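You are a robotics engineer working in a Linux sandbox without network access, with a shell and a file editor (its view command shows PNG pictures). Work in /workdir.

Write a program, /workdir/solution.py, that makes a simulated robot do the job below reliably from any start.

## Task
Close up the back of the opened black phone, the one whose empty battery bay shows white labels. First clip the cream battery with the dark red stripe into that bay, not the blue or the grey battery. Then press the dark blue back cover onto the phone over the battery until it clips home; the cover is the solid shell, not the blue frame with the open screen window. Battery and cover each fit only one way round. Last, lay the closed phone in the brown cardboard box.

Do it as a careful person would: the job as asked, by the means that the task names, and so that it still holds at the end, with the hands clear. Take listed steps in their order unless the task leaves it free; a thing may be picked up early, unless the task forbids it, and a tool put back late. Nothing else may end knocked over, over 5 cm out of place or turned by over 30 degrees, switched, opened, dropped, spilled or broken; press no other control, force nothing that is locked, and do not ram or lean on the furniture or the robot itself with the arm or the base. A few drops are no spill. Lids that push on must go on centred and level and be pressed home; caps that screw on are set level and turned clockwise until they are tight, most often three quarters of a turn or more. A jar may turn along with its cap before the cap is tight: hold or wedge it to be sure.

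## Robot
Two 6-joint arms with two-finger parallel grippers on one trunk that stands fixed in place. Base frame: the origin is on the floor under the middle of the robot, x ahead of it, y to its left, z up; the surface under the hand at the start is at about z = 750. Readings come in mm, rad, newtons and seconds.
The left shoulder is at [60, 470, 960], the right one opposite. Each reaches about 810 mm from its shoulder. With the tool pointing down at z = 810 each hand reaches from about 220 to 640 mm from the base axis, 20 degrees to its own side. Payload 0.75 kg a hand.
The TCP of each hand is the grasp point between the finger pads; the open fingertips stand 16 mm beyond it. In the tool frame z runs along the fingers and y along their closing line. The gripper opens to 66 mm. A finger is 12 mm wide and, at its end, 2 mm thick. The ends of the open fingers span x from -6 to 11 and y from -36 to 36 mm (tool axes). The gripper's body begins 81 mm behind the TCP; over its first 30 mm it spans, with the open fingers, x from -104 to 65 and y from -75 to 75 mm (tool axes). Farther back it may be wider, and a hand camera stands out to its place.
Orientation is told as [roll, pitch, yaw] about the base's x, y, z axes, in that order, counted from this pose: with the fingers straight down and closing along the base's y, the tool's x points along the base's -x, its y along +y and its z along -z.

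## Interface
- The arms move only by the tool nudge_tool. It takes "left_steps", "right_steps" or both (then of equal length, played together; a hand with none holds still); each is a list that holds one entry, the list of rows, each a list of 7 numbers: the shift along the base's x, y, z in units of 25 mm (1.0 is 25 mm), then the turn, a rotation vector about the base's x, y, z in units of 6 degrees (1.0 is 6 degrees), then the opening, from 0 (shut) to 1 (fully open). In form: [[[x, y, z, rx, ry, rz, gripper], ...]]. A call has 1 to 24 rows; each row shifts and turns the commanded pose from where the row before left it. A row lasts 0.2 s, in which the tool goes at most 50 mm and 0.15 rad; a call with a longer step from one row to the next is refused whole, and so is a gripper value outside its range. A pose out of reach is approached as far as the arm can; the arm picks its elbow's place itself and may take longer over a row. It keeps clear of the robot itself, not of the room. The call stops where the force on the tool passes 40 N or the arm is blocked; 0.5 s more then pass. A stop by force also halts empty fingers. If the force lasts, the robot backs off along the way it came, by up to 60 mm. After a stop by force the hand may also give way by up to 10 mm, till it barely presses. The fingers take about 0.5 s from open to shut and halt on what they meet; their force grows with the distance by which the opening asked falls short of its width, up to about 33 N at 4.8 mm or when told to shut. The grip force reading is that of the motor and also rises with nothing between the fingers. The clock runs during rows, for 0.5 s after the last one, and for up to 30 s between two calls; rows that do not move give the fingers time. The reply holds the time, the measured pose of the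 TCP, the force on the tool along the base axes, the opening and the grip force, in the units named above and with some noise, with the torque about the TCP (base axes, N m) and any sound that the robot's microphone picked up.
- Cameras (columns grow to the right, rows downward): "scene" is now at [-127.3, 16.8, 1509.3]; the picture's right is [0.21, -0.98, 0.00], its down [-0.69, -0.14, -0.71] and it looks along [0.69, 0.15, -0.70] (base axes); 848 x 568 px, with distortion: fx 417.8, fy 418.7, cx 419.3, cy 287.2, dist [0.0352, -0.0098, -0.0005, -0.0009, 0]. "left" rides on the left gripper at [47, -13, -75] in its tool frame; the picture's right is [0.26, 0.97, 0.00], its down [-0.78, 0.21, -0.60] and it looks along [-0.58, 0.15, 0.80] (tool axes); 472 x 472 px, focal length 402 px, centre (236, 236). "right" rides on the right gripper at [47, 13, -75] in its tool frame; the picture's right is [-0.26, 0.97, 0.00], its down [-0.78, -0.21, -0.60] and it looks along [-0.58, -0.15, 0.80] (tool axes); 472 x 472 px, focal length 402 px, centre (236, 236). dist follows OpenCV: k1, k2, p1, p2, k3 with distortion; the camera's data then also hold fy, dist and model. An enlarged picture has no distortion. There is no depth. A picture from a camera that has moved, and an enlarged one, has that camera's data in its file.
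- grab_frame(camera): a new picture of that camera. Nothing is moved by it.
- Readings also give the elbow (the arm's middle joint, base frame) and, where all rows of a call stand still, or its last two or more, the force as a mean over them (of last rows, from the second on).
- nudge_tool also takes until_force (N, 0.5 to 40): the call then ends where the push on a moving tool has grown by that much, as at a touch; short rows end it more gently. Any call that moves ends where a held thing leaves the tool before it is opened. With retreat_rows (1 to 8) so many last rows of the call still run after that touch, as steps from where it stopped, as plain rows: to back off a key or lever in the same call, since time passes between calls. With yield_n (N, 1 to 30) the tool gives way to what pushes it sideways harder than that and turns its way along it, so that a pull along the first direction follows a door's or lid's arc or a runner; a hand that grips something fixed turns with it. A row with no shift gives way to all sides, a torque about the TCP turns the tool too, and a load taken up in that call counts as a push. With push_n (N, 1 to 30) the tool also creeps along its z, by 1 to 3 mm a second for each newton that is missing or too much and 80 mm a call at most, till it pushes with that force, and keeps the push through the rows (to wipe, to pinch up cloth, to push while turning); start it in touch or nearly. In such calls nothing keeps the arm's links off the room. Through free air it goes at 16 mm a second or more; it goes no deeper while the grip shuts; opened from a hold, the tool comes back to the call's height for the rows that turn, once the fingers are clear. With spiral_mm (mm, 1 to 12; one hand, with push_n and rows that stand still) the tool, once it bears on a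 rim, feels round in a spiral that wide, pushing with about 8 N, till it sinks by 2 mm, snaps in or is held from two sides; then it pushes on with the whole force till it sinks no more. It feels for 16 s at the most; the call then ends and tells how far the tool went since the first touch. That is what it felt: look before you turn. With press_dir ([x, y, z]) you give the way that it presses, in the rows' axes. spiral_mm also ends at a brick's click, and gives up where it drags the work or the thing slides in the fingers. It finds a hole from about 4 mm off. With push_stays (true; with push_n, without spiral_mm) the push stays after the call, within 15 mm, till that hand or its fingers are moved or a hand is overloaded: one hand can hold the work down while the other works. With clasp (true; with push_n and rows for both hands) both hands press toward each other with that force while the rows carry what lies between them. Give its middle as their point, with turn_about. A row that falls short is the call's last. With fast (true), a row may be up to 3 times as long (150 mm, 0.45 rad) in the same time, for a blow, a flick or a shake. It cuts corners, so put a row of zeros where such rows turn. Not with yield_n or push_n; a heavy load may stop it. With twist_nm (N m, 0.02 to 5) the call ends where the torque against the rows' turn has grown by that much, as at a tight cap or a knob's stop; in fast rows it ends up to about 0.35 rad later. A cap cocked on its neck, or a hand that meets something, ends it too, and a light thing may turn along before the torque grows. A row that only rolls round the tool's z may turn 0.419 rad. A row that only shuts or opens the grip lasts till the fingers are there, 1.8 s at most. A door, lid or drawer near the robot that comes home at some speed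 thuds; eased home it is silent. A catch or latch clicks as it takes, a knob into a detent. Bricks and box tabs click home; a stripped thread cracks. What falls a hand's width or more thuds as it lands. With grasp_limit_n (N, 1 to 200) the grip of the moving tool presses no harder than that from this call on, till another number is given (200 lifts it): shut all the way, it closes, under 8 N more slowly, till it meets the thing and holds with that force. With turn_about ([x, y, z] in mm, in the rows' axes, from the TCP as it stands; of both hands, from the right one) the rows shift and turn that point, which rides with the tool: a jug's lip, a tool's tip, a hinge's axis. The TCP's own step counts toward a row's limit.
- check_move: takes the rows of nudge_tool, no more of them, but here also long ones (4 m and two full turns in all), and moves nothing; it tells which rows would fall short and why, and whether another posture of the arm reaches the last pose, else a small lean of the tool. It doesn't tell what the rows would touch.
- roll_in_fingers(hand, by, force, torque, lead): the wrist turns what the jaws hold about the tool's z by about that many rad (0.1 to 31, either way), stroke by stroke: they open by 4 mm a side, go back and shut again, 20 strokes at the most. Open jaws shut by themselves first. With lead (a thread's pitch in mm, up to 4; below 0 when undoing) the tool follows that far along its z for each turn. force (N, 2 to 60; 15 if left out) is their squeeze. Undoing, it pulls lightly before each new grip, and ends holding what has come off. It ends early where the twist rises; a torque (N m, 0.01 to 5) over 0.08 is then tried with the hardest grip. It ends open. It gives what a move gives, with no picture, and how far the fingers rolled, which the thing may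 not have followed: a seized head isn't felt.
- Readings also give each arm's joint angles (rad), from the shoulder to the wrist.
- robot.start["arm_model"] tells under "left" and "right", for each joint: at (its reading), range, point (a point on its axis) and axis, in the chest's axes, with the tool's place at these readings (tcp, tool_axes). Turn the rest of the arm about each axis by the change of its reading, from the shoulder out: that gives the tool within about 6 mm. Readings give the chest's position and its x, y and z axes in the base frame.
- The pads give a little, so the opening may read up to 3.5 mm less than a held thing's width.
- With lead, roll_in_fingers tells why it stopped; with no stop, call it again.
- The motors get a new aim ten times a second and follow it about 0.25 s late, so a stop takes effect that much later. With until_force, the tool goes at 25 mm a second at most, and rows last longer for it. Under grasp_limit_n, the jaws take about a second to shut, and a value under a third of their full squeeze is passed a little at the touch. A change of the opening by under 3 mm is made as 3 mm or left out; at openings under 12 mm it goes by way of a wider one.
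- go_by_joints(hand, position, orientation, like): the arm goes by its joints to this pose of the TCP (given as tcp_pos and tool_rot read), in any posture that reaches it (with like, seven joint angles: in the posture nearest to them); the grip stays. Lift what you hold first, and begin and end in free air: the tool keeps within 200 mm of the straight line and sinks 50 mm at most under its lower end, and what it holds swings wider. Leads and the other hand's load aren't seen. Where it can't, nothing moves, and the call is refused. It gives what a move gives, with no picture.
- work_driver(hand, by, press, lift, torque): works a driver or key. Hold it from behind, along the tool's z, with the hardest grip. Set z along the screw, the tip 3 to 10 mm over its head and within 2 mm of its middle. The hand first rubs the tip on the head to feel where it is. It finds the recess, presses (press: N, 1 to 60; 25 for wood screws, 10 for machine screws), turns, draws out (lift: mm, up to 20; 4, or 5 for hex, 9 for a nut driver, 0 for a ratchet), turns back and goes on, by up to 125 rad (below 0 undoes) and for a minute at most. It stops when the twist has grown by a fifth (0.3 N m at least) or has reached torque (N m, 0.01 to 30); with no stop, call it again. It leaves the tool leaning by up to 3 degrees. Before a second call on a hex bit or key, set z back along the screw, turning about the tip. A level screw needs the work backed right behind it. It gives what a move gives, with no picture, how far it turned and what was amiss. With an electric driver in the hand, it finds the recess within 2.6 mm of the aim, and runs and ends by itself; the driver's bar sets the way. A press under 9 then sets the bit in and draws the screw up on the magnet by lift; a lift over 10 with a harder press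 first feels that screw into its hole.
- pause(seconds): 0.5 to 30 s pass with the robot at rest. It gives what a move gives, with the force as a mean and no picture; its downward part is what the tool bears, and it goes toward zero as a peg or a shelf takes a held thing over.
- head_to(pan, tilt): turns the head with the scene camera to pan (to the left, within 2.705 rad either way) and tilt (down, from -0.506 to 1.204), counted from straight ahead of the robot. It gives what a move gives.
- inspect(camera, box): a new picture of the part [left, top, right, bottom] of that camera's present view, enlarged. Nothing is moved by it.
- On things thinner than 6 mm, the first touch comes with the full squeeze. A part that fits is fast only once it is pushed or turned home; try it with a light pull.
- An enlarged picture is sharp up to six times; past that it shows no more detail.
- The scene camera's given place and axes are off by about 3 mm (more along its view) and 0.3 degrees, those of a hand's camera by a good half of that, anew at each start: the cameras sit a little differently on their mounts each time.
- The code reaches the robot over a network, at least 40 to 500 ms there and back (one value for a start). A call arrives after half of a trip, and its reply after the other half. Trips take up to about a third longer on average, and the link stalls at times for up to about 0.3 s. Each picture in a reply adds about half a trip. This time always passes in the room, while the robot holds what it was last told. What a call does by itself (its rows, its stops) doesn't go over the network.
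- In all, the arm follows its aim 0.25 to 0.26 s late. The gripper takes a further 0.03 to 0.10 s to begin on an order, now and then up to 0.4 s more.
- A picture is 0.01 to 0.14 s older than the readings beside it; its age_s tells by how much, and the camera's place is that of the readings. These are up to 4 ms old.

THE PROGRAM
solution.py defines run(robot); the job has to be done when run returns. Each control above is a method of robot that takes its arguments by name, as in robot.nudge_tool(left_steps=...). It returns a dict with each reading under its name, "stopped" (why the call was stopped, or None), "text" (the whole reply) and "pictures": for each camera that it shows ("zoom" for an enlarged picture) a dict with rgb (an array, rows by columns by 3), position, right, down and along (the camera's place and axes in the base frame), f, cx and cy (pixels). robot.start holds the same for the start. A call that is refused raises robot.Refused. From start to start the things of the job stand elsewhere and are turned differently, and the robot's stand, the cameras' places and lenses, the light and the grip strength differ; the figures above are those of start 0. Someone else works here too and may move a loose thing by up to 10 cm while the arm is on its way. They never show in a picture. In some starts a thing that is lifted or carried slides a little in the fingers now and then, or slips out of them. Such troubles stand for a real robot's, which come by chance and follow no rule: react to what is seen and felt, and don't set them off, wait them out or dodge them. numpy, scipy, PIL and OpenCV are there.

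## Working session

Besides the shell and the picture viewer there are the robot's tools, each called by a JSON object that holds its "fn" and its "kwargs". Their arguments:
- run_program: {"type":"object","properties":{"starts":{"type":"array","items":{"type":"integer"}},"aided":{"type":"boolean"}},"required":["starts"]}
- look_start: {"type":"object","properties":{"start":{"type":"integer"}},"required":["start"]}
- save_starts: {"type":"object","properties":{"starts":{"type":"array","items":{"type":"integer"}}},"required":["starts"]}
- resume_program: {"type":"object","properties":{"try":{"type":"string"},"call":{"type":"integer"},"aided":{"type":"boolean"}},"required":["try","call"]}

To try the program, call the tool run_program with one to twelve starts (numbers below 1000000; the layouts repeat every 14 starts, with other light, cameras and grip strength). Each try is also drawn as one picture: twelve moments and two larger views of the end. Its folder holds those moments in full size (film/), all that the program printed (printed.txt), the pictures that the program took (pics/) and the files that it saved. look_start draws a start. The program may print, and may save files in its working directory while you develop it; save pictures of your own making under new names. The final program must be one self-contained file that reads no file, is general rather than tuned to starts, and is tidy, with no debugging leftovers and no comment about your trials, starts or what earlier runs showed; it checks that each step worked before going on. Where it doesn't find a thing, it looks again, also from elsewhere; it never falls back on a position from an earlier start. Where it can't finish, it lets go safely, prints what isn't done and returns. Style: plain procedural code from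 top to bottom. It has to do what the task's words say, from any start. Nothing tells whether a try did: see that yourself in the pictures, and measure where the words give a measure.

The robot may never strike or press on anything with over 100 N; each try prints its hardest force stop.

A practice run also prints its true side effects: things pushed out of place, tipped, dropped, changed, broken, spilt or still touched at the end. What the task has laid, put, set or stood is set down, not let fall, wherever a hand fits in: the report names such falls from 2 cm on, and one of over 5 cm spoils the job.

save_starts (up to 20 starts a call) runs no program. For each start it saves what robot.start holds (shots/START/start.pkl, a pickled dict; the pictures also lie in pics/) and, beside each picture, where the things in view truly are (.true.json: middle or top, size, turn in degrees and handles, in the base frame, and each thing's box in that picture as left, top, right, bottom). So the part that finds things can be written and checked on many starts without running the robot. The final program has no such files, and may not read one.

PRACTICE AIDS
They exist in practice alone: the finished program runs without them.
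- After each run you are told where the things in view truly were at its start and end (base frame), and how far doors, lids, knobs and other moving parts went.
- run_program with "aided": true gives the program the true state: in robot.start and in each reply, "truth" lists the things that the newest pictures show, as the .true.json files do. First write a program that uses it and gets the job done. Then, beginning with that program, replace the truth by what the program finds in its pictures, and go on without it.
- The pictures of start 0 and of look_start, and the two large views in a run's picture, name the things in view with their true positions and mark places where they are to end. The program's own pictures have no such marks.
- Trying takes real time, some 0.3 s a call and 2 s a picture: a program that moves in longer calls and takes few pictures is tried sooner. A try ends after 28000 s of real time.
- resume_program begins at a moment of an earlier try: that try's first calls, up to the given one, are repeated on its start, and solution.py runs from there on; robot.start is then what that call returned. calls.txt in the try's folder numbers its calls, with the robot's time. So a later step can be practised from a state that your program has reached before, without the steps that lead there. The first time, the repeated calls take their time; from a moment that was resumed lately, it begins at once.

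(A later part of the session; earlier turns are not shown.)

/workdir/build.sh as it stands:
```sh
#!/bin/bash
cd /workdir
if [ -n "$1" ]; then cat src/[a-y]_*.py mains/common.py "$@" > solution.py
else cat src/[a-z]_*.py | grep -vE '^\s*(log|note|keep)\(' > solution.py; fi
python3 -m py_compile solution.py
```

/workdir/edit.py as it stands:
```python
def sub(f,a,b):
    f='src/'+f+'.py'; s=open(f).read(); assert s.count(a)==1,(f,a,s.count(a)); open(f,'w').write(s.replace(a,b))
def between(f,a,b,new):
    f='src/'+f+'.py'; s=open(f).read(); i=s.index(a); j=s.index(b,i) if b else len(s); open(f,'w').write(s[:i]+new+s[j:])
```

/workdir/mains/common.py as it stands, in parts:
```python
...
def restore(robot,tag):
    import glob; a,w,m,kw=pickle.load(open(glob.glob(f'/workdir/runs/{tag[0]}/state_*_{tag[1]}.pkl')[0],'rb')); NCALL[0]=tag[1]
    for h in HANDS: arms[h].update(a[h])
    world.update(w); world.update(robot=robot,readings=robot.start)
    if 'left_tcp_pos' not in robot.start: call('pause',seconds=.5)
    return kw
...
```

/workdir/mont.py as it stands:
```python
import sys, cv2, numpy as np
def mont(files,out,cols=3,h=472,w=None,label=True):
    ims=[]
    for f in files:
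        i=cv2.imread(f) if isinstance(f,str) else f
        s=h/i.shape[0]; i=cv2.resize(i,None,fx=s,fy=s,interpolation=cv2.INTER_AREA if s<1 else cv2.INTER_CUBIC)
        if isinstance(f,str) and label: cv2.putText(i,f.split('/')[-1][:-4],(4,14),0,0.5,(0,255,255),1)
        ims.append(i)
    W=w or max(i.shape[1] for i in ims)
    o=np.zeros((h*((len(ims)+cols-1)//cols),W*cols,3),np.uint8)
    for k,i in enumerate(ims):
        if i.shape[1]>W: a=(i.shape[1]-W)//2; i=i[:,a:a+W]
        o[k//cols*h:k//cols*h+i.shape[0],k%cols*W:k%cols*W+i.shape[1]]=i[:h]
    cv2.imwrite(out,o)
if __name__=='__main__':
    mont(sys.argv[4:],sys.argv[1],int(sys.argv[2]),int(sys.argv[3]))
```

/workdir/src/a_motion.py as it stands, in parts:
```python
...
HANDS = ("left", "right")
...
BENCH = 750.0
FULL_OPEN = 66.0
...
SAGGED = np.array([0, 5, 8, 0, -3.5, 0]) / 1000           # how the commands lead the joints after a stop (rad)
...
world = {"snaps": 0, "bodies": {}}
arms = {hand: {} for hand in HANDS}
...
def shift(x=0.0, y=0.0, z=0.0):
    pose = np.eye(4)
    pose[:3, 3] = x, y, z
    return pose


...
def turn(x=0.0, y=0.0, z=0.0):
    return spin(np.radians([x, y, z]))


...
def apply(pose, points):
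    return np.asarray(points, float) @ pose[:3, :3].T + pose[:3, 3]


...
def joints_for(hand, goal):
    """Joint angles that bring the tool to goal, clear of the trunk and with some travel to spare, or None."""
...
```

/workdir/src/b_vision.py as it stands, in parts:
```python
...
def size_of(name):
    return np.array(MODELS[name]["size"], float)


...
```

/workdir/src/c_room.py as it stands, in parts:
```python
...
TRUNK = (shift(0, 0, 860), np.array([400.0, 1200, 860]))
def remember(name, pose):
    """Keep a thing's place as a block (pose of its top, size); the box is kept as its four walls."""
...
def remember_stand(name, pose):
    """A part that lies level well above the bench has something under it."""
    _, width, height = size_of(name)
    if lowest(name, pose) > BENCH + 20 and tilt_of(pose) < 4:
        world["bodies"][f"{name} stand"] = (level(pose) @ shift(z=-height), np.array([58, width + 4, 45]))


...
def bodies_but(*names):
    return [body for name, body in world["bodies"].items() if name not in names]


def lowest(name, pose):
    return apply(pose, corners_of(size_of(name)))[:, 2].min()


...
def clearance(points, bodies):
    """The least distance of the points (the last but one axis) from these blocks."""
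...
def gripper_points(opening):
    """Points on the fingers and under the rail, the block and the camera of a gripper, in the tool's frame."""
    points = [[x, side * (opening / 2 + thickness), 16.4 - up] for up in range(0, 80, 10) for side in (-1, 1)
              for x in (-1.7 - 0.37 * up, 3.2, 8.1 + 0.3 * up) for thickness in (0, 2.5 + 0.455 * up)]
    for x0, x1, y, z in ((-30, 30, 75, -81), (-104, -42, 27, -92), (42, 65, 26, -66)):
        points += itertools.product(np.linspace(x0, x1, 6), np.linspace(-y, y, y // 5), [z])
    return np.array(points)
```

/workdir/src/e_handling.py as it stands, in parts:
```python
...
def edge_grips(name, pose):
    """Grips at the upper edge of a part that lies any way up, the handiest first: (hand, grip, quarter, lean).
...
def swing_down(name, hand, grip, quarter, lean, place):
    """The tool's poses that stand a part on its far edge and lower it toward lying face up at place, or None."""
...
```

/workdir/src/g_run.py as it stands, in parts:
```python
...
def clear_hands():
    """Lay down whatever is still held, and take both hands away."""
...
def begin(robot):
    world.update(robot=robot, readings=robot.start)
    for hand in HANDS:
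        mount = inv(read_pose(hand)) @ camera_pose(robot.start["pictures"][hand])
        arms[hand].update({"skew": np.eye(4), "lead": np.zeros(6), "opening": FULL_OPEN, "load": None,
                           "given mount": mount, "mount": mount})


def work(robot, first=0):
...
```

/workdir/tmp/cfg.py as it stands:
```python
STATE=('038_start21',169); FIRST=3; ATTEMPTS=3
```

```bash
cd /workdir && cat src/f_*.py src/g_*.py mains/common.py mains/full.py mains/res.py mains/res2.py
```

```text
# ---------------------------------------------------------------- the job

WORK_PLACE = shift(280, -30, BENCH) @ turn(z=-90)
BOX_DEPTH = 6.5
# fits: 1 goes into the phone, -1 goes over it. tilt: roll and pitch while a corner is tucked in, with dip to go.
PARTS = {
    "battery": {"phone": "phone", "home": BATTERY_HOME, "fits": 1, "hand": "right", "turned": True,
                "depth": 2.8, "tolerance": (3, 2.5, 0.9), "tilt": (10, 11), "dip": 1.3,
                "stops": ((-14, -8, 30), (-9, -5.5, 18), (-6, -4, 10)),
                "strokes": ((-3, -3, 0), (-3, 1.5, 0), (1.5, 1.5, 0)),
                "aside": shift(275, -165, BENCH) @ turn(z=-60)},
    "cover": {"phone": "loaded phone", "home": COVER_HOME, "fits": -1, "hand": "left", "turned": False,
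              "depth": 5.0, "tolerance": (4, 3, 1.3), "tilt": (8, 3.2), "dip": 0.8,
              "stops": ((-100, -18, 32), (-40, -13, 19), (-9, -7, 11)),
              "strokes": ((-4.5, -4, 0), (4, -4, 0), (4.5, 3, 0), (7.5, 3.5, 0)),
              "aside": shift(270, 170, BENCH) @ turn(z=-75)},
}


def room_at(name, place):
    """How much room a thing and the open fingers round it would have at place."""
    points = np.vstack([outline(name), apply(grip_at(0, 6), gripper_points(FULL_OPEN))])
    return clearance(apply(place, points), bodies_but(name.split()[-1]))


def free_place(name):
    """A place on the bench with room round it, near the one that suits the thing best."""
    part = PARTS.get(name.split()[-1])
    best = shift(z=size_of(name)[2]) @ (part["aside"] if part else WORK_PLACE)
    ys = range(-50, 91, 5) if name == "cover" else range(-40, 31, 5)
    places = [shift(x, y) @ best for x in range(-10, 31, 5) for y in ys]
    return max(places, key=lambda place: min(room_at(name, place), 25) - 0.2 * norm(place[:3, 3] - best[:3, 3]))


def turn_face_up(name, pose):
    """Take a part that leans, stands or lies upside down by its upper edge, and lay it face up in a free place."""
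    model = "tumbled battery" if name == "battery" else name
    for hand, grip, _, _ in edge_grips(name, pose)[:name == "battery"]:
        pose = sight(hand, model, pose, before(hand, pose @ grip, 55) @ shift(x=25))
        pose, view = look(hand, model, pose)
        over = shift(z=-size_of(name)[2]) @ turn(x=180)
        pose = pose if apply(inv(pose), view["pose"][:3, 3])[2] > 0 else pose @ over
        pose = pose if has_colours(view, name, pose) else pose @ over
        log("face", desc(pose))
    rest = free_place(name)
    places = [shift(x) @ rest @ turn(z=yaw) for yaw in (0, -45, 45, -90, 90, 135, -135, 180) for x in (0, 25)]
    for (hand, grip, quarter, lean), place in itertools.product(edge_grips(name, pose), places):
        tools = room_at(name, place) > 5 and swing_down(name, hand, grip, quarter, lean, place)
        if tools:
            log("swing", hand, quarter, lean, desc(place), len(tools))
            if tool_pose(other(hand))[2, 3] < BENCH + 170:
                park(other(hand))
            pick_up(hand, model, pose, grip, (3.5, 3, 1.3))
            carry(hand, shift(z=14) @ tools[0])
            for tool in tools:
                move(hand, tool, 4)
            let_go(hand)
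            return
    push_clear(model, pose)


def put_in_free_place(name, pose):
    """Move a thing to where both the hands and the head camera get at it well; gives its new pose."""
    place = free_place(name)
    part = PARTS.get(name, {"depth": 6, "hand": "right", "tolerance": (5, 3, 2)})
    choice = choose_grip(name, pose, place, part["depth"], (part["hand"], other(part["hand"])), (False, True))
    if not choice:
        (turn_face_up if name in PARTS else push_clear)(name, pose)
        raise Trouble(f"the {name} gave the fingers no straight hold")
    hand, grip = choice
    log("lay out", name, hand, place[:3, 3], grip[:3, 3])
    pick_up(hand, name, pose, grip, part["tolerance"])
    set_down(hand, place)
    pose, _ = look(hand, name, place, span=15)
    remember(name, pose)
    return pose


def tuck_poses(hand, name, phone):
    """Poses of a leaning part in the phone's frame: on its way down, with one corner dipped in, and drawn to both walls.

    The strokes lead away from the shoulder, as the way down does.
    """
    part = PARTS[name]
    ways = np.where(outward(hand, phone) @ phone[:2, :2] < 0, -1, 1)
    sides = ways * part["fits"]
    corner = size_of(name) * [*sides / 2, -1]
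    tilt = turn(y=sides[0] * part["tilt"][1]) @ turn(x=-sides[1] * part["tilt"][0])
    return [part["home"] @ shift(*corner + [x * ways[0], y * ways[1], z + part["dip"]]) @ tilt @ shift(*-corner)
            for x, y, z in part["stops"] + part["strokes"]]


def rehearse(hand, name, phone, poses, grip):
    """Go the way down to the phone with the empty hand; gives the phone's pose as seen from each stop."""
    model = PARTS[name]["phone"]
    phone = sight(hand, model, phone, before(hand, phone @ poses[0] @ grip, 15), size_of(model)[1] + 15)
    sightings = []
    for pose in poses[:3]:
        move(hand, phone @ pose @ grip, 5)
        phone, _ = look(hand, model, phone, STEADY if sightings else NEAR_BY)
        sightings.append(phone)
    remember("phone", phone)
    return sightings


def tuck_in(hand, name, poses, sightings):
    """Put the held part in its place on the phone and let go."""
    arm, model = arms[hand], PARTS[name]["phone"]
    carry(hand, sightings[0] @ poses[0] @ inv(arm["held"]))
    in_hand(hand)
    seen, _ = look(hand, model, sightings[0], ON_BENCH, 25, (name, arm["held"]))
    log("moved", desc(inv(sightings[0]) @ seen))
    moved = seen @ inv(sightings[0]) if norm(seen[:2, 3] - sightings[0][:2, 3]) > 2 else np.eye(4)
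    for pose, sighting in zip(poses[1:3], sightings[1:]):
        move(hand, moved @ sighting @ pose @ inv(arm["held"]), 5)
        in_hand(hand)
        seen, _ = look(hand, "plain phone", moved @ sighting, KNOWN, held=(name, arm["held"]), least=0)
        moved = seen @ inv(sighting)
        log("moved", desc(inv(sighting) @ seen))
    phone = moved @ sightings[-1]
    remember("phone", phone)
    ways, ahead = np.sign(poses[-1] - poses[3])[:2, 3], np.zeros(2)
    for pose in poses[3:]:
        move(hand, phone @ shift(*ahead) @ pose @ inv(arm["held"]), 3)
        ahead = ways * np.maximum(0, ways * (inv(phone) @ tool_pose(hand) @ arm["held"] - pose)[:2, 3])
        log(off_plan(hand, name, phone, pose))
    let_go(hand)


def lay_on_phone(name, pose):
    """Bring the phone to the work place if need be, and lay a part on it; gives the pose that the part should have."""
    part = PARTS[name]
    hand, phone = part["hand"], find(part["phone"])
    offset = inv(WORK_PLACE) @ phone
    if not (-18 < offset[1, 3] < 40 and -38 < offset[0, 3] < 50 and norm(rotvec(offset)) < 0.2 and room_at("phone", phone) > 6):
        phone = put_in_free_place(part["phone"], phone)
    choice = choose_grip(name, pose, phone @ part["home"], part["depth"], (hand,), (part["turned"],), (0, -0.12, 0.12))
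    if not choice:
        put_in_free_place(name, pose)
        raise Trouble(f"the {name} lay awkwardly for the {hand} hand")
    grip = choice[1]
    park(other(hand))
    poses = tuck_poses(hand, name, phone)
    sightings = rehearse(hand, name, phone, poses, grip)
    pick_up(hand, name, pose, grip, part["tolerance"])
    tuck_in(hand, name, poses, sightings)
    return world["bodies"]["phone"][0] @ part["home"]


def seat_battery(guess):
    """Look at the battery on the phone; gives its pose, and whether it lies in the bay."""
    battery, view = look(PARTS["battery"]["hand"], "battery", guess, span=10)
    hide(view, apply(battery, corners_of(size_of("battery"), 1.0)))
    phone, shares = locate(view, "plain phone", world["bodies"]["phone"][0], ON_BENCH, 10)
    note(view, "plain phone", phone, shares)
    remember("phone", phone)
    seat = inv(phone @ BATTERY_HOME) @ battery
    log("SEAT battery", desc(seat), truth("battery"))
    return battery, norm(seat[:2, 3]) < 2.2 and abs(seat[2, 3]) < 5 and tilt_of(seat) < 12


def seat_cover(cover):
    """Look at the cover on the phone, and push it toward an edge that rides on the phone until it drops over.

    Gives its pose, and whether it lies level.
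    """
    hand, phone = PARTS["cover"]["hand"], world["bodies"]["phone"][0]
    for pushes in range(4):
        set_opening(hand, FULL_OPEN)
        move(hand, before(hand, level(cover) @ grip_at(-30, 0), 45), 12)
        cover, _ = look(hand, "cover", cover, span=14)
        seat = inv(phone @ COVER_HOME) @ cover
        rises = seat[2, :2] * size_of("cover")[:2] + [1.3, 0]   # until it is pressed, the windows' end stands higher
        log("SEAT cover", desc(seat), rises, truth("cover"))
        if abs(rises).max() < 3.2 or tilt_of(seat) > 12 or pushes == 3:
            break
        uphill = np.sign(rises) * (abs(rises) == abs(rises).max())
        start = level(cover) @ shift(*-uphill * (size_of("cover")[:2] / 2 + [10, 14])) @ grip_at(0, 8)
        shove(hand, start, 12 * level(cover)[:3, :2] @ uphill)
    remember("phone", placed(cover[:3, 3] - COVER_HOME[:3, 3], phone))
    return cover, abs(rises).max() < 4.5


def press_home(name, pose):
    """Press on a part that lies in its place on the phone until it is heard to clip in."""
    hand = PARTS[name]["hand"]
    set_opening(hand, 14)
    for x in size_of(name)[0] * np.array([0, 0.28, -0.2]):
        grip = grip_at(x, 0, PARTS[name]["turned"])
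        move(hand, before(hand, pose @ grip, 18), 10)
        move(hand, before(hand, pose @ grip, 2), 5)
        press(hand, 26)
        rise(hand, 20, 8)
        if world["snaps"]:
            break
    set_opening(hand, FULL_OPEN)


def fit_part(name, seat):
    """Lay a part on the phone unless it lies there already, and clip it in; if it lies wrongly, take it off again."""
    part, pose = PARTS[name], find(name)
    if "phone" not in world["bodies"] or clearance(apply(pose, outline(name)), [column("phone")]) > 1:
        pose = lay_on_phone(name, pose)
    elif np.all(abs(gap_between(world["bodies"]["phone"][0] @ part["home"], pose)) < [12, 12, 15, 0.3, 0.3, 0.15]):
        pose = sight(part["hand"], name, pose, before(part["hand"], level(pose) @ grip_at(0, 0, part["turned"]), 30))
    else:
        put_in_free_place(name, pose)
        pose = lay_on_phone(name, find(name))
    keep(name + "_tucked")
    pose, seated = seat(pose)
    if seated and not world["snaps"]:
        press_home(name, level(pose))
        pose, seated = seat(pose)
    if not (seated and world["snaps"]):
        put_in_free_place(name, pose)
        raise Trouble(f"the {name} did not clip in")
    forget(name)


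def plan_laying(box):
    """The hand, the tool's last pose in the box and the grip's offset that lay the phone there with room all round.

    The tool leans outward to reach that far, and its long block points back over the near wall.
    """
    walls = [body for name, body in world["bodies"].items() if name.startswith("box")]
    grid = np.array(list(itertools.product(range(-32, 33, 8), range(-32, 33, 8), (0, 8, 15))))
    spots = apply(box, grid + [0, 0, -46])
    options = []
    for hand, lean, swing in itertools.product(HANDS, range(10, 44, 3), range(-39, 66, 8)):
        back = -outward(hand, box)
        place = placed([0, 0, 0], box) @ turn(z=np.degrees(np.arctan2(back[1], back[0])) + SIDE[hand] * swing - yaw_of(box))
        tool = place @ grip_at(0, BOX_DEPTH, lean=lean)
        wrists = spots + tool[:3, 3] - 200 * (inv(arms[hand]["skew"]) @ tool)[:3, 2]
        stretch = norm(wrists[:, :2] - [60, 470 * SIDE[hand]], axis=1)
        reached = np.flatnonzero(stretch < 578)
        points = apply(tool, gripper_points(58))
        hand_room = clearance(points[points[:, 2] < 70] + spots[reached, None], walls)
        for offset in (0, 15, 30):
            phone_room = clearance(apply(place @ shift(-offset), outline("closed phone")) + spots[reached, None], walls)
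            costs = (0.6 * lean + 0.15 * offset + grid[reached, 2] + 22 * (swing < 9) + 6 * (hand == "right")
                     + np.maximum(0, stretch[reached] - 548) ** 2 / 60
                     + 2.5 * np.maximum(0, 24 - phone_room) + 2.5 * np.maximum(0, 17 - hand_room))
            options += [(cost, hand, shift(*spots[index]) @ tool, offset)
                        for cost, index, clear in zip(costs, reached, (phone_room > 11) & (hand_room > 4)) if clear]
    for _, hand, tool, offset in sorted(options, key=lambda option: option[0]):
        if all(joints_for(hand, over(hand, tool, up)) is not None for up in range(-8, 110, 13)):
            return hand, tool, offset
    raise Trouble("no hand reaches into the box")


def over(hand, tool, height):
    """A pose above tool that needs no straighter an arm."""
    return shift(*-outward(hand, tool) * max(height, 0) ** 2 / 800, height) @ tool


def lies_in(box, phone):
    pose = inv(box) @ phone
    return np.all(abs(pose[:2, 3]) < size_of("box")[:2] / 2 - 20) and pose[2, 3] < -25 and tilt_of(pose) < 10


def box_phone():
    """Lay the closed phone in the box: its low end meets the floor first, then it turns level between the fingertips."""
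    box = find("box")
    phone = find("closed phone")
    if lies_in(box, phone):
        return
    hand, tool, offset = plan_laying(box)
    log("laying", hand, desc(inv(box) @ tool @ inv(grip_at(0, BOX_DEPTH))), offset, joints_for(hand, tool).round(3).tolist())
    grips = [grip_at(offset, BOX_DEPTH), grip_at(-offset, BOX_DEPTH, turned=True)]
    grips = [grip for grip in grips if joints_for(hand, phone @ grip) is not None]
    if not grips:
        raise Trouble(f"the {hand} hand does not reach the closed phone")
    grip = min(grips, key=lambda entry: abs(joints_for(hand, phone @ entry)[5] - joints_for(hand, tool)[5]))
    held = pick_up(hand, "closed phone", phone, grip, (5, 3, 1.6))
    hang = (60 - offset) * np.sin(np.radians(tilt_of(inv(box) @ tool @ held)))
    carry(hand, shift(*-15 * outward(hand, tool)) @ over(hand, tool, 68 + hang))
    in_hand(hand)
    view = area_view(FAR_AREA)
    hide_arm(view, hand)
    seen, shares = fit(view, "box", box, [10, 10, 1, 0.5, 0.5, 10], (8, 5, 3, 2))
    note(view, "box", seen, shares)
    if merit_of(shares) < 0.6 or norm((inv(box) @ seen)[:2, 3]) > 7 or abs(yaw_of(inv(box) @ seen)) > 5:
        raise Trouble("the box is no longer where it was")
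    move(hand, over(hand, tool, 68 + hang), 10)
    follow(hand, [joints_for(hand, over(hand, tool, hang + height)) for height in range(60, 10, -8)])
    for height in np.arange(hang + 4, -9, -7):
        move(hand, over(hand, tool, height), 4)
        slope = tilt_of(inv(box) @ tool_pose(hand) @ in_hand(hand))
        log("down", round(height), "slope", round(slope, 1), reading(hand, "contact_force"), tool_pose(hand)[:3, 3] - tool[:3, 3], joints_now(hand)[1:3].round(3).tolist())
        if slope < 7:
            break
    pose = tool_pose(hand) @ arms[hand]["held"]
    let_go(hand, 7.5)
    pose, _ = look(hand, "closed phone", pose)
    log("lies", desc(inv(box) @ pose))
    move(hand, over(hand, tool, 90), 12)
    if not lies_in(box, pose):
        raise Trouble("the phone does not lie flat in the box")


# ---------------------------------------------------------------- the run

def look_round():
    """Turn the head to the bench, check both hand cameras, and note what stands where."""
    for hand in HANDS:
        park(hand)
    call("head_to", pan=0.0, tilt=1.0)
    picture = call("grab_frame", camera="scene")["pictures"]["scene"]
    world["head"] = view_of(picture, camera_pose(picture))
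    for hand in HANDS:
        calibrate(hand)
    for name in PARTS:
        remember_stand(name, find(name))
    find("box")


def clear_hands():
    """Lay down whatever is still held, and take both hands away."""
    for hand in HANDS:
        if holds(hand):
            set_down(hand, free_place(arms[hand]["load"]))
        arms[hand]["load"] = None
        park(hand)


ATTEMPTS = 12
STEPS = [("find the things", look_round),
         ("clip the battery into the phone", lambda: fit_part("battery", seat_battery)),
         ("press the back cover home", lambda: fit_part("cover", seat_cover)),
         ("lay the phone in the box", box_phone),
         ("take the hands away", clear_hands)]


def begin(robot):
    world.update(robot=robot, readings=robot.start)
    for hand in HANDS:
        mount = inv(read_pose(hand)) @ camera_pose(robot.start["pictures"][hand])
        arms[hand].update({"skew": np.eye(4), "lead": np.zeros(6), "opening": FULL_OPEN, "load": None,
                           "given mount": mount, "mount": mount})


def work(robot, first=0):
    for index, (text, step) in list(enumerate(STEPS))[first:]:
        log("STEP", text)
        world["snaps"] = 0
        for attempt in range(ATTEMPTS):
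            try:
                if attempt:
                    keep("trouble", step=index)
                    clear_hands()
                step()
                break
            except (Trouble, robot.Refused) as trouble:
                print(f"Trouble while trying to {text}: {trouble}")
                log(truth())
        else:
            print("Not done:", ", ".join(text for text, _ in STEPS[index:]))
            return
        keep(f"step{index}")
    print("Done.")

import sys,pickle,os
def desc(p): return f"{p[:3,3].round(1)} rpy {Rotation.from_matrix(p[:3,:3]).as_euler('xyz',degrees=True).round(1)}"
def sh(s): return ' '.join(f'{k}:{v:.2f}' for k,v in sorted(s.items()))
def extra(r):
    return [l for l in r['text'].split('\n') if not l.startswith(('left_','right_','time','chest','head pan')) and 'joints allow' not in l]
NCALL=[0]; TRUE={}; TN={'opened keypad phone':'phone','phone back cover':'cover','cream phone battery':'battery'}
def truth(name=None):
    if name is None:
        if TRUE: call('grab_frame',camera='scene')
        return 'TRUTH '+' '.join(f"{k}{[int(v) for v in t['centre']]} yaw {int(t['yaw']-90)} tilt {t.get('tilt')}" for k,t in TRUE.items())
    if name not in TRUE or 'phone' not in TRUE: return ''
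    P,Q=(shift(*TRUE[k]['centre'])@turn(z=TRUE[k]['yaw']-90) for k in ('phone',name)); d=inv(P@PARTS[name]['home'])@Q
    return f"true {d[:3,3].round(0)} yaw {yaw_of(d):.0f} tilt {TRUE[name].get('tilt')}"
def true_pose(name):
    t=TRUE.get({'closed phone':'cover'}.get(name,name.split()[-1]))
    return f"TRUE {[int(v) for v in t['centre'][:2]]} top {t['foot_top_z'][1]:.0f} yaw {t['yaw']-90:.0f} tilt {t.get('tilt')}" if t else ''
def off_plan(hand,name,phone,pose):
    return 'off plan '+desc(inv(phone@pose)@tool_pose(hand)@arms[hand]['held'])+str(reading(hand,'contact_force'))
_call=call
def call(name,**a):
    r=_call(name,**a); NCALL[0]+=1
    if name=='nudge_tool':
        h='left' if 'left_steps' in a else 'right'
        open('trace.txt','a').write(f"{NCALL[0]} {h[0]} n{len(a[h+'_steps'][0])} q{np.round(r[h+'_joint angles'],3)[[0,1,3,5]].tolist()} p{np.round(r[h+'_tcp_pos']).astype(int).tolist()} F{np.round(r[h+'_contact_force']).astype(int).tolist()} o{r[h+'_opening']} {'STOP' if r['stopped'] else ''}\n")
    for t in r.get('truth') or []:
        if t['name'] in TN: TRUE[TN[t['name']]]=t
    if name in('nudge_tool','pause') and (extra(r) or r['stopped']): print('   #',NCALL[0],r['time'],r['stopped'],extra(r))
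    return r
SHOT=[0]
def shot(view,items,tag=''):
    im=(255*(view['rgb'][...,::-1]/255.)**.75).astype(np.uint8).copy()
    for name,pose in items:
        m=MODELS[name]; s=showing(view,m,pose)
        for a in project(view,apply(pose,m['points'][s])):
            if 0<a[0]<im.shape[1] and 0<a[1]<im.shape[0] and not view['hidden'][int(a[1]),int(a[0])]: cv2.circle(im,(int(a[0]*4-2),int(a[1]*4-2)),3,(0,255,0),-1,cv2.LINE_AA,2)
    cv2.putText(im,f'{SHOT[0]} {tag}',(5,20),0,.6,(0,0,255),2); cv2.imwrite(f'v{SHOT[0]:03d}.jpg',im); SHOT[0]+=1
def keep(tag,**kw):
    pickle.dump((arms,{k:v for k,v in world.items() if k not in('robot','readings')},world['robot'].start.get('arm_model'),kw),open(f'state_{tag}_{NCALL[0]}.pkl','wb')); print('KEPT',tag,'call',NCALL[0])
def restore(robot,tag):
    import glob; a,w,m,kw=pickle.load(open(glob.glob(f'/workdir/runs/{tag[0]}/state_*_{tag[1]}.pkl')[0],'rb')); NCALL[0]=tag[1]
    for h in HANDS: arms[h].update(a[h])
    world.update(w); world.update(robot=robot,readings=robot.start)
    if 'left_tcp_pos' not in robot.start: call('pause',seconds=.5)
    return kw
def note(view,name,pose,shares,args=None,tag=""):
    pickle.dump((dict(view,rgb=view['rgb'].astype(np.uint8)),name,pose,args),open(f'w{SHOT[0]:03d}.pkl','wb'))
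    print(f'  [{SHOT[0]}] #{NCALL[0]}',name,desc(pose),sh(shares),tag); shot(view,[(name,pose)],name)
def log(*a): print('  ',*a)
def run(robot):
    sys.stdout=open('out.txt','w',buffering=1); np.set_printoptions(suppress=True,linewidth=250,precision=1)
    try: test(robot)
    except SystemExit as e: print('EXIT',e)
    except Exception:
        import traceback; print('CRASH',traceback.format_exc()[-900:])
def test(robot):
    begin(robot); work(robot)
def test(robot):
    restore(robot,STATE); work(robot,FIRST)
def test(robot):
    restore(robot,STATE); arms['left']['lead']=SAGGED.copy(); clear_hands(); work(robot,FIRST)
```

```bash
cd /workdir && cat t_swing.py lib.py
```

```text
from lib import *
import lib
class R: pass
r=R(); r.start=pickle.load(open(f'shots/12/start.pkl','rb')); begin(r)
def setup():
    world['bodies']={}
    for n,p in (('battery',shift(350,-100,790)),('cover',shift(350,150,784))): remember(n,p); remember_stand(n,p)
    remember('phone',shift(275,-20,760.5)@turn(z=-90)); remember('box',shift(535,0,810)@turn(z=96))
rng=np.random.default_rng(0)
for name,att,xy in [('battery',a,xy) for a in (turn(x=-90),turn(x=90),turn(x=180),turn(x=60),turn(x=-120),turn(y=40),turn(y=-70),turn()) for xy in ((344,-65),(350,-138),(300,-120))]+[('cover',a,(300,90)) for a in (turn(x=180),turn(y=25),turn(x=30))]:
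    setup(); pose=shift(*xy,0)@turn(z=rng.uniform(-20,20) if xy[0]>320 else rng.uniform(-90,0))@att; pose=shift(z=BENCH-lowest(name,pose))@pose; remember(name,pose); t=time.time()
    rest=free_place(name); places=[shift(x)@rest@turn(z=yaw) for yaw in (0,-45,45,-90,90,135,-135,180) for x in (0,25)]; G=edge_grips(name,pose); out=None
    for (hand,grip,q,lean),place in itertools.product(G,places):
        tools=room_at(name,place)>5 and swing_down(name,hand,grip,q,lean,place)
        if tools: out=(hand,q,round(lean),place[:2,3].round(),round(yaw_of(place)),len(tools),round(tilt_of(tools[0]@DOWN))); break
    print(name[:3],np.degrees(rotvec(att)).round(),xy,len(G),out,round(time.time()-t,1))
import glob,numpy as np,cv2,pickle,json,time
exec(''.join(open(f).read() for f in sorted(glob.glob('/workdir/src/[a-y]_*.py'))))
from mont import mont
np.set_printoptions(suppress=True,linewidth=200,precision=2)
def draw(view,items,gamma=.8,hidden=False):
    im=(255*(view['rgb'][...,::-1]/255.)**gamma).astype(np.uint8).copy()
    if hidden: im[view['hidden']>0,2]=120
    for name,pose in items:
        m=MODELS[name]; s=showing(view,m,pose)
        for a in project(view,apply(pose,m['points'][s])): cv2.circle(im,(int(a[0]*4-2),int(a[1]*4-2)),3,(0,255,0),-1,cv2.LINE_AA,2)
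    return im
def desc(p): return f"{p[:3,3].round(1)} rpy {Rotation.from_matrix(p[:3,:3]).as_euler('xyz',degrees=True).round(1)}"
def sh(s): return {str(k):round(float(v),2) for k,v in s.items()}
def loadpic(f):
    j=json.load(open(f[:-4]+'.json')); j['rgb']=cv2.imread(f)[...,::-1].copy(); return j
def loadview(run,i):
    d=glob.glob(f'/workdir/runs/{run:03d}_*')[0] if isinstance(run,int) else run
    v,name,pose,args=pickle.load(open(f'{d}/w{i:03d}.pkl','rb')); v['rgb']=v['rgb'].astype(np.float32); return v,name,pose,args
def note(v,n,p,s,*a,**k): print('   ',desc(p),sh(s))
def log(*a): pass
def keep(*a,**k): pass
```

```bash
cd /workdir && cat > /tmp/e.py <<'EOF'
from edit import *
between('e_handling','def swing_down',None,'''def swing_down(name, hand, grip, quarter, lean, place):
    """The tool's poses that stand a part on its far edge and lower it toward lying face up at place, or None."""
    length, _, height = abs(turn(z=quarter)[:3, :3]) @ size_of(name)
    hinge = place @ turn(z=quarter) @ shift(-length / 2, 0, -height)
    first = np.clip(lean - 35, 0, 78)
    start = hinge @ turn(y=-first) @ shift(length / 2, 0, height) @ turn(z=-quarter) @ grip
    arc = [apply(hinge @ turn(y=-slope), [length - 6, 0, height / 2]) for slope in np.linspace(first, min(first, 15), 8)]
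    tools, gripper = [], gripper_points(FULL_OPEN)
    for pinch in arc:
        points = apply(shift(*pinch - arc[0]) @ start, gripper)
        if clearance(points, bodies_but(name.split()[-1]) + [TRUNK]) < 8 or points[gripper[:, 2] < -60, 2].min() < BENCH + 12:
            break
        tools.append(shift(*pinch - arc[0]) @ start)
    stops = [joints_for(hand, tool) for tool in tools + [shift(z=40) @ start]]
    return tools if tools and all(stop is not None and stop[2] > 0.75 for stop in stops) else None
''')
EOF
python3 /tmp/e.py 2>&1 || PYTHONPATH=. python3 /tmp/e.py
cat > t_swing2.py <<'EOF'
from lib import *
class R: pass
r=R(); r.start=pickle.load(open(f'shots/12/start.pkl','rb')); begin(r)
print({h:np.array(r.start['arm_model'][h]['range']).round(2).tolist() for h in HANDS})
def setup():
    world['bodies']={}
    for n,p in (('battery',shift(350,-100,790)),('cover',shift(350,150,784))): remember(n,p); remember_stand(n,p)
    remember('phone',shift(275,-20,760.5)@turn(z=-90)); remember('box',shift(535,0,810)@turn(z=96))
name='battery'
for xy,yaw in (((285,-130),-60),((285,-130),120),((350,-170),0),((350,-40),30)):
    setup(); pose=shift(*xy,0)@turn(z=yaw)@turn(x=180); pose=shift(z=BENCH-lowest(name,pose))@pose; remember(name,pose)
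    G=edge_grips(name,pose); print(xy,[(g[0],g[2],round(g[3])) for g in G])
    for hand,grip,q,lean in G:
        ok=[]
        for x,y,yaw in itertools.product((275,310,350),(-220,-165,170,230),range(0,360,30)):
            place=shift(x,y,755)@turn(z=yaw)
            t=swing_down(name,hand,grip,q,lean,place)
            if t: ok.append((x,y,yaw,len(t)))
        print('  ',hand,q,ok[:14])
EOF
python3 t_swing2.py
```

```text
{'left': [[-3.05, 3.05], [-1.82, 1.22], [0.0, 0.0], [0.03, 3.11], [-3.05, 3.05], [-1.83, 2.2], [-3.05, 3.05]], 'right': [[-3.05, 3.05], [-1.82, 1.22], [0.0, 0.0], [0.03, 3.11], [-3.05, 3.05], [-1.83, 2.2], [-3.05, 3.05]]}
(285, -130) [('right', 0, 140), ('right', 0, 140), ('right', 270, 140)]
   right 0 [(275, -220, 0, 6), (275, -220, 30, 5), (275, -220, 300, 6), (275, -220, 330, 6), (275, -165, 0, 3), (275, -165, 300, 6), (275, -165, 330, 6), (275, 170, 300, 2), (310, -220, 0, 6), (310, -220, 30, 5), (310, -220, 60, 2), (310, -220, 90, 2), (310, -220, 180, 3), (310, -220, 270, 6)]
   right 0 []
   right 270 []
(285, -130) [('right', 180, 140), ('right', 180, 140), ('right', 90, 140)]
   right 180 [(275, -220, 120, 6), (275, -220, 150, 6), (275, -220, 180, 6), (275, -220, 210, 5), (275, -165, 120, 6), (275, -165, 150, 6), (275, -165, 180, 3), (275, 170, 120, 2), (310, -220, 0, 3), (310, -220, 90, 6), (310, -220, 120, 6), (310, -220, 150, 6), (310, -220, 180, 6), (310, -220, 210, 5)]
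   right 180 []
   right 90 []
(350, -170) [('right', 90, 140), ('right', 90, 140), ('right', 0, 140), ('left', 270, 140), ('right', 270, 140), ('left', 270, 140), ('right', 270, 140)]
   right 90 [(275, -220, 210, 1), (275, -220, 240, 1), (275, -220, 270, 1), (275, -220, 300, 1), (275, -165, 210, 1), (275, -165, 240, 1), (310, -220, 0, 1), (310, -220, 90, 1), (310, -220, 180, 1), (310, -220, 210, 1), (310, -220, 240, 1), (310, -220, 270, 1), (310, -220, 300, 1), (310, -220, 330, 1)]
   right 90 []
   right 0 []
   left 270 []
   right 270 [(275, -220, 30, 1), (275, -220, 60, 1), (275, -220, 90, 1), (275, -220, 120, 1), (275, -165, 30, 1), (275, -165, 60, 1), (310, -220, 0, 1), (310, -220, 30, 1), (310, -220, 60, 1), (310, -220, 90, 1), (310, -220, 120, 1), (310, -220, 150, 1), (310, -220, 180, 1), (310, -220, 270, 1)]
   left 270 [(275, 230, 120, 1), (275, 230, 150, 1), (310, 230, 120, 1), (310, 230, 150, 1), (310, 230, 180, 1), (350, 230, 120, 1), (350, 230, 150, 1), (350, 230, 180, 1)]
   right 270 []
(350, -40) []
```

```bash
cd /workdir && python3 t_swing.py; ls runs/035_start12/*.pkl | grep state; grep -n "" runs/035_start12/out.txt | sed -n 30,60p | cut -c1-200; cat show.sh sum.py
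```

```text
bat [-90.   0.   0.] (344, -65) 2 ('right', 270, 90, array([ 265., -180.]), 30, 8, 35) 0.6
bat [-90.   0.   0.] (350, -138) 2 ('right', 270, 90, array([ 265., -180.]), 30, 8, 35) 0.6
bat [-90.   0.   0.] (300, -120) 2 ('right', 270, 90, array([ 265., -180.]), 30, 8, 35) 0.5
bat [90.  0.  0.] (344, -65) 0 None 0.2
bat [90.  0.  0.] (350, -138) 2 ('right', 90, 90, array([ 265., -180.]), -60, 4, 35) 0.3
bat [90.  0.  0.] (300, -120) 0 None 0.3
bat [180.   0.   0.] (344, -65) 2 None 2.4
bat [180.   0.   0.] (350, -138) 2 ('right', 90, 140, array([ 265., -180.]), -105, 1, 62) 0.8
bat [180.   0.   0.] (300, -120) 0 None 0.5
bat [60.  0.  0.] (344, -65) 2 ('right', 90, 60, array([ 265., -180.]), -60, 5, 35) 0.2
bat [60.  0.  0.] (350, -138) 0 None 0.3
bat [60.  0.  0.] (300, -120) 2 ('right', 90, 60, array([ 265., -180.]), -60, 1, 35) 0.3
bat [-120.   -0.   -0.] (344, -65) 2 ('right', 270, 120, array([ 265., -180.]), 30, 8, 42) 0.4
bat [-120.   -0.   -0.] (350, -138) 0 None 0.3
bat [-120.   -0.   -0.] (300, -120) 2 ('right', 270, 120, array([ 265., -180.]), 30, 8, 42) 0.5
bat [ 0. 40.  0.] (344, -65) 0 None 0.2
bat [ 0. 40.  0.] (350, -138) 0 None 0.2
bat [ 0. 40.  0.] (300, -120) 2 ('right', 180, 40, array([ 265., -180.]), 165, 8, 35) 0.4
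bat [  0. -70.   0.] (344, -65) 2 ('right', 0, 70, array([ 265., -180.]), -60, 8, 35) 0.6
bat [  0. -70.   0.] (350, -138) 2 ('right', 0, 70, array([ 265., -180.]), -60, 8, 35) 0.7
bat [  0. -70.   0.] (300, -120) 2 ('right', 0, 70, array([ 265., -180.]), -60, 8, 35) 0.7
bat [0. 0. 0.] (344, -65) 2 ('right', 90, 0, array([ 265., -180.]), -60, 8, 0) 0.7
bat [0. 0. 0.] (350, -138) 2 ('right', 270, 0, array([ 290., -180.]), -60, 8, 0) 0.7
bat [0. 0. 0.] (300, -120) 3 ('right', 270, 0, array([ 290., -180.]), -60, 8, 0) 0.7
cov [180.   0.   0.] (300, 90) 0 None 0.6
cov [ 0. 25.  0.] (300, 90) 1 ('left', 180, 25, array([260., 200.]), -120, 8, 25) 0.5
cov [30.  0.  0.] (300, 90) 0 None 0.3
runs/035_start12/state_step0_11.pkl
runs/035_start12/state_trouble_106.pkl
runs/035_start12/state_trouble_117.pkl
runs/035_start12/state_trouble_128.pkl
runs/035_start12/state_trouble_139.pkl
runs/035_start12/state_trouble_150.pkl
runs/035_start12/state_trouble_161.pkl
runs/035_start12/state_trouble_172.pkl
runs/035_start12/state_trouble_183.pkl
runs/035_start12/state_trouble_72.pkl
runs/035_start12/state_trouble_84.pkl
runs/035_start12/state_trouble_95.pkl
30:  [18] #49 phone [268.3  -6.5 759.4] rpy [ -1.3   1.4 -90.3] bay:1.00 body:1.00 plates:1.00 
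31:  [19] #53 phone [269.2  -6.7 758.6] rpy [ -1.2   1.3 -90.4] bay:1.00 body:0.94 label:1.00 plates:1.00 
32:  [20] #55 phone [269.9  -8.1 758. ] rpy [ -0.    0.  -90.2] bay:1.00 body:1.00 label:1.00 plates:1.00 
33:  [21] #57 phone [269.5  -8.3 758.1] rpy [  0.    0.  -90.2] bay:0.87 body:1.00 label:1.00 plates:1.00 
34:  [22] #59 phone [269.3  -8.1 757.8] rpy [  0.    0.  -90.2] bay:0.94 body:1.00 label:1.00 plates:1.00 
35:  [23] #63 battery [349.5 -95.5 790.4] rpy [ 0.5 -1.4  0.2] body:0.78 cap:1.00 stripe:0.75 
36:  [24] #65 battery [348.5 -94.9 790.6] rpy [-0.5 -2.2  0.2] body:0.88 cap:1.00 stripe:1.00 
37:  [25] #67 battery [348.  -94.5 790.4] rpy [-0.7 -2.1  0.3] body:1.00 cap:1.00 stripe:1.00 
38:  [26] #69 battery [348.  -94.5 790.3] rpy [-0.8 -1.9  0.3] body:1.00 cap:1.00 stripe:1.00 
39:   miss [-0.1 -0.2  0.4]
40:   # 71 121.8 stopped in row 4 (right hand): the held thing left the tool; the commanded pose is now the measured one ['stopped in row 4 (right hand): the held thing left the tool; the commanded po
41:Trouble while trying to clip the battery into the phone: the right arm was stopped: stopped in row 4 (right hand): the held thing left the tool; the commanded pose is now the measured one
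42:   TRUTH phone[271, -14, 756] yaw -90 tilt 1 cover[350, 150, 781] yaw 0 tilt 0 battery[344, -63, 767] yaw -87 tilt 90
43:KEPT trouble call 72
44:  [27] #77 battery [511.7 164.2 789.8] rpy [ -1.9   0.4 109.2] body:0.65 cap:0.94 stripe:0.83 
45:  [28] #77 battery [513.4 164.5 787.4] rpy [ -4.1   0.  109.6] body:0.77 cap:0.94 stripe:0.86 
46:  [29] #78 battery [529.1 167.7 771.9] rpy [ -2.2  -0.  109.5] body:0.74 cap:1.00 stripe:1.00 TRUE [344, -63] top 784 yaw -87 tilt 90
47:  [30] #79 phone [264.1 -15.1 757. ] rpy [ -0.8   0.1 -90.7] bay:1.00 body:1.00 label:1.00 plates:1.00 
48:  [31] #80 phone [264.1 -15.1 756.9] rpy [  0.3   0.4 -90.5] bay:1.00 body:0.99 label:1.00 plates:1.00 TRUE [271, -14] top 761 yaw -90 tilt 1
49:   drag battery left [-45.   0.   0.] [-2.3 -2.3 16.4] rpy [180.   0.  45.]
50:  [32] #83 battery [551.8 181.8 762.2] rpy [  0.9  -0.8 106.1] body:0.46 cap:1.00 stripe:0.43 
51:Trouble while trying to clip the battery into the phone: the battery is not where the left hand expects it
52:   TRUTH phone[271, -14, 756] yaw -90 tilt 1 cover[350, 150, 781] yaw 0 tilt 0 battery[344, -63, 767] yaw -87 tilt 90
53:KEPT trouble call 84
54:  [33] #88 battery [512.6 164.4 788.8] rpy [ -1.8   0.5 109.1] body:0.71 cap:0.94 stripe:0.86 
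55:  [34] #89 battery [528.8 167.6 772.2] rpy [ -2.1   0.  109.5] body:0.72 cap:1.00 stripe:1.00 TRUE [344, -63] top 784 yaw -87 tilt 90
56:  [35] #90 phone [264.1 -15.1 757. ] rpy [ -0.8   0.1 -90.7] bay:1.00 body:1.00 label:1.00 plates:1.00 
57:  [36] #91 phone [264.1 -15.1 756.9] rpy [  0.3   0.4 -90.5] bay:1.00 body:0.99 label:1.00 plates:1.00 TRUE [271, -14] top 761 yaw -90 tilt 1
58:   drag battery left [-45.   0.   0.] [-2.3 -2.3 16.4] rpy [180.   0.  45.]
59:  [37] #94 battery [554.  180.9 758. ] rpy [  0.4  -1.6 106.6] body:0.45 cap:1.00 stripe:0.45 
60:Trouble while trying to clip the battery into the phone: the battery is not where the left hand expects it
#!/bin/bash
# show.sh run from to : compact log between two patterns
sed -n "/$2/,/${3:-ZZZZ}/p" runs/$1/out.txt | grep -v KEPT | cut -c1-${4:-170} | sed 's/ rpy / /g; s/\[ */[/g; s/  */ /g; s/:1.00//g'
import sys,glob,re
lim=int(sys.argv[2]) if len(sys.argv)>2 else 9
for d in sorted(glob.glob(f'/workdir/runs/{sys.argv[1]}*')):
    L=open(d+'/out.txt').read().split('\n'); out=[]; n=0
    for l in L:
        m=re.search(r'#\s?(\d+)',l); n=m.group(1) if m and ('[' in l) else n
        if not re.search(r'SEAT|Trouble|TRUTH|Not done|EXIT|CRASH|Error|lies|heard: [^s]|calibrated .* 0\.[0-7]',l): continue
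        l=re.sub(r' +',' ',l.replace(' rpy ',' ')); l=l.replace('[ ','[').replace(' ]',']')
        l=re.sub(r'Trouble while trying to [^:]*:',f'! #{n}',l); l=re.sub(r'the (left|right) arm was stopped: stopped in row \d+ \(\w+ hand\):',r'\1 STOP',l); l=re.sub(r'; the command.*','',l)
        l=l.replace('the held thing left the tool','SLIP').replace(' yaw ',' y').replace(' tilt ',' t').replace('.]',']').replace('. ',' ')
        if l.startswith(' SEAT'):
            l=re.sub(r'SEAT cover \[[^]]*\] \[[^]]*\]','SEAT cover',l)
            if 'battery' in l and out and out[-1].startswith(l[:11]): continue
        if 'TRUTH' in l:
            if any(l==o for o in out): continue
        elif out and re.sub(r'#\d+','',l)==re.sub(r'#\d+','',out[-1]): continue
        out.append(l)
    print('==',d[14:],open(d+'/calls.txt').read().strip().split('\n')[-1][:14],'reach:',sum('out of reach' in l for l in L),'troubles:',sum('Trouble' in l for l in L),'DONE' if 'Done.' in L else 'NOT DONE')
    for l in out[:lim]: print(l[:135])
```

```bash
cd /workdir && echo "STATE=('035_start12',72); FIRST=1; ATTEMPTS=4" > tmp/cfg.py && cat > mains/res.py <<'EOF'
def test(robot):
    restore(robot,STATE)
    for h in HANDS: arms[h].setdefault('width',34); arms[h]['lead']=SAGGED.copy() if arms[h]['load'] else arms[h]['lead']
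    clear_hands(); work(robot,FIRST)
EOF
./build.sh mains/res.py tmp/cfg.py && ls runs | tail -3
```

```text
039_start21
040_start21
041_start21
```

{"fn": "resume_program", "kwargs": {"try": "035_start12", "call": 72, "aided": true}}

```text
start 12: the program ran to its end; ended at 500 s after 197 calls; force stops 0; side effects: none; picture: runs/042_start12/film.png
truly, at the start (base frame, mm): opened keypad phone middle [297.0, 64.0, 756.0], turned 76.0 degrees; box for repaired phones top [535.0, 0.0, 752.0], turned 96.0 degrees; phone back cover middle [350.0, 150.0, 781.0], turned 90.0 degrees; solder wire spool middle [366.0, 150.0, 763.0], turned 90.0 degrees; cream phone battery middle [350.0, -100.0, 788.0], turned 90.0 degrees; small transformer middle [354.0, -101.0, 767.0], turned 90.0 degrees; hot air station flex middle [463.0, 118.0, 757.0]; hot air heat knob middle [419.0, -252.0, 808.0], turned to -0.0 degrees (shut -120.0, open 120.0); grey phone battery middle [495.0, 200.0, 753.0], turned 172.0 degrees; hot air switch middle [424.0, -295.0, 807.0], turned to 12.0 degrees (shut 12.0, open -12.0); hot air station plug middle [460.0, 350.0, 783.0], turned 90.0 degrees; hot air station middle [495.0, -266.0, 817.0], turned -90.0 degrees; blue phone battery middle [555.0, 175.0, 753.0], turned -160.0 degrees; box for repaired phones middle [535.0, 0.0, 780.0], turned 96.0 degrees; hot air handpiece middle [534.0, -188.0, 795.0], turned -180.0 degrees; charging hub plug middle [460.0, 447.0, 783.0], turned 90.0 degrees
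truly, at the end (base frame, mm): opened keypad phone middle [532.0, -27.0, 759.0], turned 93.0 degrees; box for repaired phones top [534.0, 0.0, 752.0], turned 96.0 degrees; hot air switch middle [424.0, -295.0, 807.0], turned to 12.0 degrees (shut 12.0, open -12.0); hot air heat knob middle [419.0, -252.0, 808.0], turned to -0.0 degrees (shut -120.0, open 120.0); green flux lid middle [280.0, 480.0, 771.0], turned 90.0 degrees; flux jar middle [280.0, 480.0, 762.0], turned 90.0 degrees; hot air station plug middle [460.0, 350.0, 783.0], turned 90.0 degrees; solder wire spool middle [366.0, 150.0, 763.0], turned 90.0 degrees; hot air station middle [495.0, -266.0, 817.0], turned -90.0 degrees; small transformer middle [354.0, -100.0, 767.0], turned 90.0 degrees; parts tray middle [280.0, 600.0, 759.0], turned 90.0 degrees; grey phone battery middle [495.0, 200.0, 753.0], turned 172.0 degrees; hot air station flex middle [463.0, 118.0, 757.0]; hot air handpiece middle [534.0, -188.0, 795.0], turned -180.0 degrees; hot air cradle middle [543.0, -188.0, 780.0], turned 90.0 degrees; blue phone battery middle [555.0, 175.0, 753.0], turned -160.0 degrees
truly, parts that move: hot air heat knob turns from -120 (shut) to 120 (open) degrees: -0 at the start, -0 to -0 on the way, -0 at the end; hot air switch turns from 12 (shut) to -12 (open) degrees: 12 at the start, 12 to 12 on the way, 12 at the end
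```

```bash
cd /workdir && ./show.sh 042_start12 "" "STEP press" 150 | head -90; python3 sum.py 042
```

```text
== 042_start12 269 500.2 s nu reach: 0 troubles: 1 DONE
! #95 the battery gave the fingers no straight hold
 TRUTH phone[271, -14, 756] y-90 t1 battery[305, -188, 753] y-15 t0 cover[350, 150, 781] y0 t0
 SEAT battery [0.5 -0.2 0.3] [-1.8 -1.1 -0] true [1 0 2] y0 t1
 SEAT cover [6.3 8.2] true [-4 -4 6] y-1 t10
 SEAT cover [5.5 0.1] true [-4 1 4] y0 t3
 SEAT cover [-3.2 -0.8] true [0 -0 2] y0 t1
 SEAT cover [-1.2 -0.4] true [-1 -0 2] y0 t1
 lies [17.5 -1.8 -38.1] [-1.5 -1.9 87.6]sed: -e expression #1, char 0: no previous regular expression
```

```bash
cd /workdir && ./show.sh 042_start12 "\[0\]" "Trouble" 150 | head -60; ./show.sh 042_start12 "STEP lay" "Done" 150 | head -60
```

```text
 [0] #76 tumbled battery [338.4 -70.1 760.7] [84.7 1.9 2.8] body:0.93 cap:0.47 
 [1] #77 tumbled battery [325.7 -67.2 788.8] [84.7 -2.1 3.2] body:0.73 cap:0.33 TRUE [344, -63] top 784 yaw -87 tilt 90
 [2] #78 phone [264. -15.2 757.1] [-0.8 0.1 -90.7] bay body label plates 
 [3] #79 phone [264.1 -15.1 756.9] [0.3 0.4 -90.5] bay body:0.99 label plates TRUE [271, -14] top 761 yaw -90 tilt 1
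 [4] #82 tumbled battery [343.6 -60.6 765.9] [89.2 -1.3 3. ] body:0.99 cap 
 [5] #83 tumbled battery [343.7 -60.6 766. ] [89.4 -1.3 3. ] body:0.97 cap 
 face [343.4 -55.6 765.9] [-90.6 -1.3 3. ]
 swing right 270 90.6138124994194 [300. -190. 755.] [0. 0. -15.] 2
 [6] #86 tumbled battery [343.3 -55.5 766.2] [-90.9 -1.2 3.1] body:0.93 cap 
 [7] #88 tumbled battery [342.5 -55.4 766.1] [-90.9 -1.1 3.2] body:0.96 cap 
 [8] #90 tumbled battery [342. -55.3 765.9] [-90.9 -1. 3.2] body:0.93 cap 
 [9] #92 tumbled battery [341.9 -55.4 766.1] [-90.9 -0.9 3.4] body:0.91 cap 
 miss [-1.1 -0. -0.1]
 [10] #95 tumbled battery [341.8 -54. 779.9] [-90.9 -0.9 3.3] body:0.98 cap 
Trouble while trying to clip the battery into the phone: the battery gave the fingers no straight hold
 STEP lay the phone in the box
 [57] #234 box [528.5 -3. 805.6] [-0.7 0.2 -84.1] body:0.96 
 [58] #235 closed phone [278.8 -26.2 760.8] [-0.5 0.2 -92. ] body windows:0.83 
 [59] #236 closed phone [278.2 -26.1 760.7] [3.5 0.5 -91.7] body:0.99 windows:0.47 TRUE [288, -24] top 763 yaw -92 tilt 1
 laying right [15.9 -3. -46.8] [-0. 28. -92.] 0 [0.878, 1.083, 0.845, -0.43, 0.903, -2.131]
 [60] #239 closed phone [285.8 -16.7 761.9] [0.9 -1.1 -91.7] body:0.95 windows:0.74 
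 [61] #241 closed phone [285.2 -19. 761.5] [-0.1 -0.2 -91.6] body windows:0.81 
 [62] #243 closed phone [284.7 -19.1 761.2] [-0.3 -0.3 -91.6] body windows:0.84 
 [63] #245 closed phone [284.8 -19. 761.7] [-0.2 -0.3 -91.6] body windows:0.84 
 miss [0.4 -1.1 -0. ]
 [64] #248 closed phone [283.6 -19. 775.5] [-0.2 -0.6 -91.8] body windows:0.82 
 [65] #250 closed phone [504.2 -35.8 842.5] [-1.2 -23.2 4.9] body windows:0.96 
 [66] #251 box [528.6 -3. 805.5] [-0.7 0.2 -84.1] body:0.88 
 [67] #256 closed phone [522.2 -19.8 790.2] [0.1 -26.7 4.5] body windows:0.99 
 down 32 slope 27.4 [-11. -13.3 2.8] [-3.6 -0.8 31.8] [1.018, 0.861]
 [68] #258 closed phone [527.2 -17. 789.7] [1.1 -26.4 3.9] body windows 
 down 25 slope 27.2 [6.1 7.3 6.1] [1.2 1.6 30.8] [1.026, 0.856]
 [69] #260 closed phone [527.7 -18.9 779.8] [0.7 -15.1 3.9] body windows:0.97 
 down 18 slope 15.9 [2.8 4.3 6.4] [1.5 -0.1 20.3] [1.045, 0.852]
 [70] #262 closed phone [526.8 -20.7 770.5] [0.1 -5.6 3.7] body windows:0.86 
 down 11 slope 6.4 [5.7 5.1 7.1] [0.5 -1.9 10.5] [1.059, 0.857]
 [71] #265 closed phone [528. -20.5 767.5] [-1.3 -1.2 3.5] body:0.87 windows:0.89 
 lies [17.5 -1.8 -38.1] [-1.5 -1.9 87.6]
 STEP take the hands away
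Done.
```

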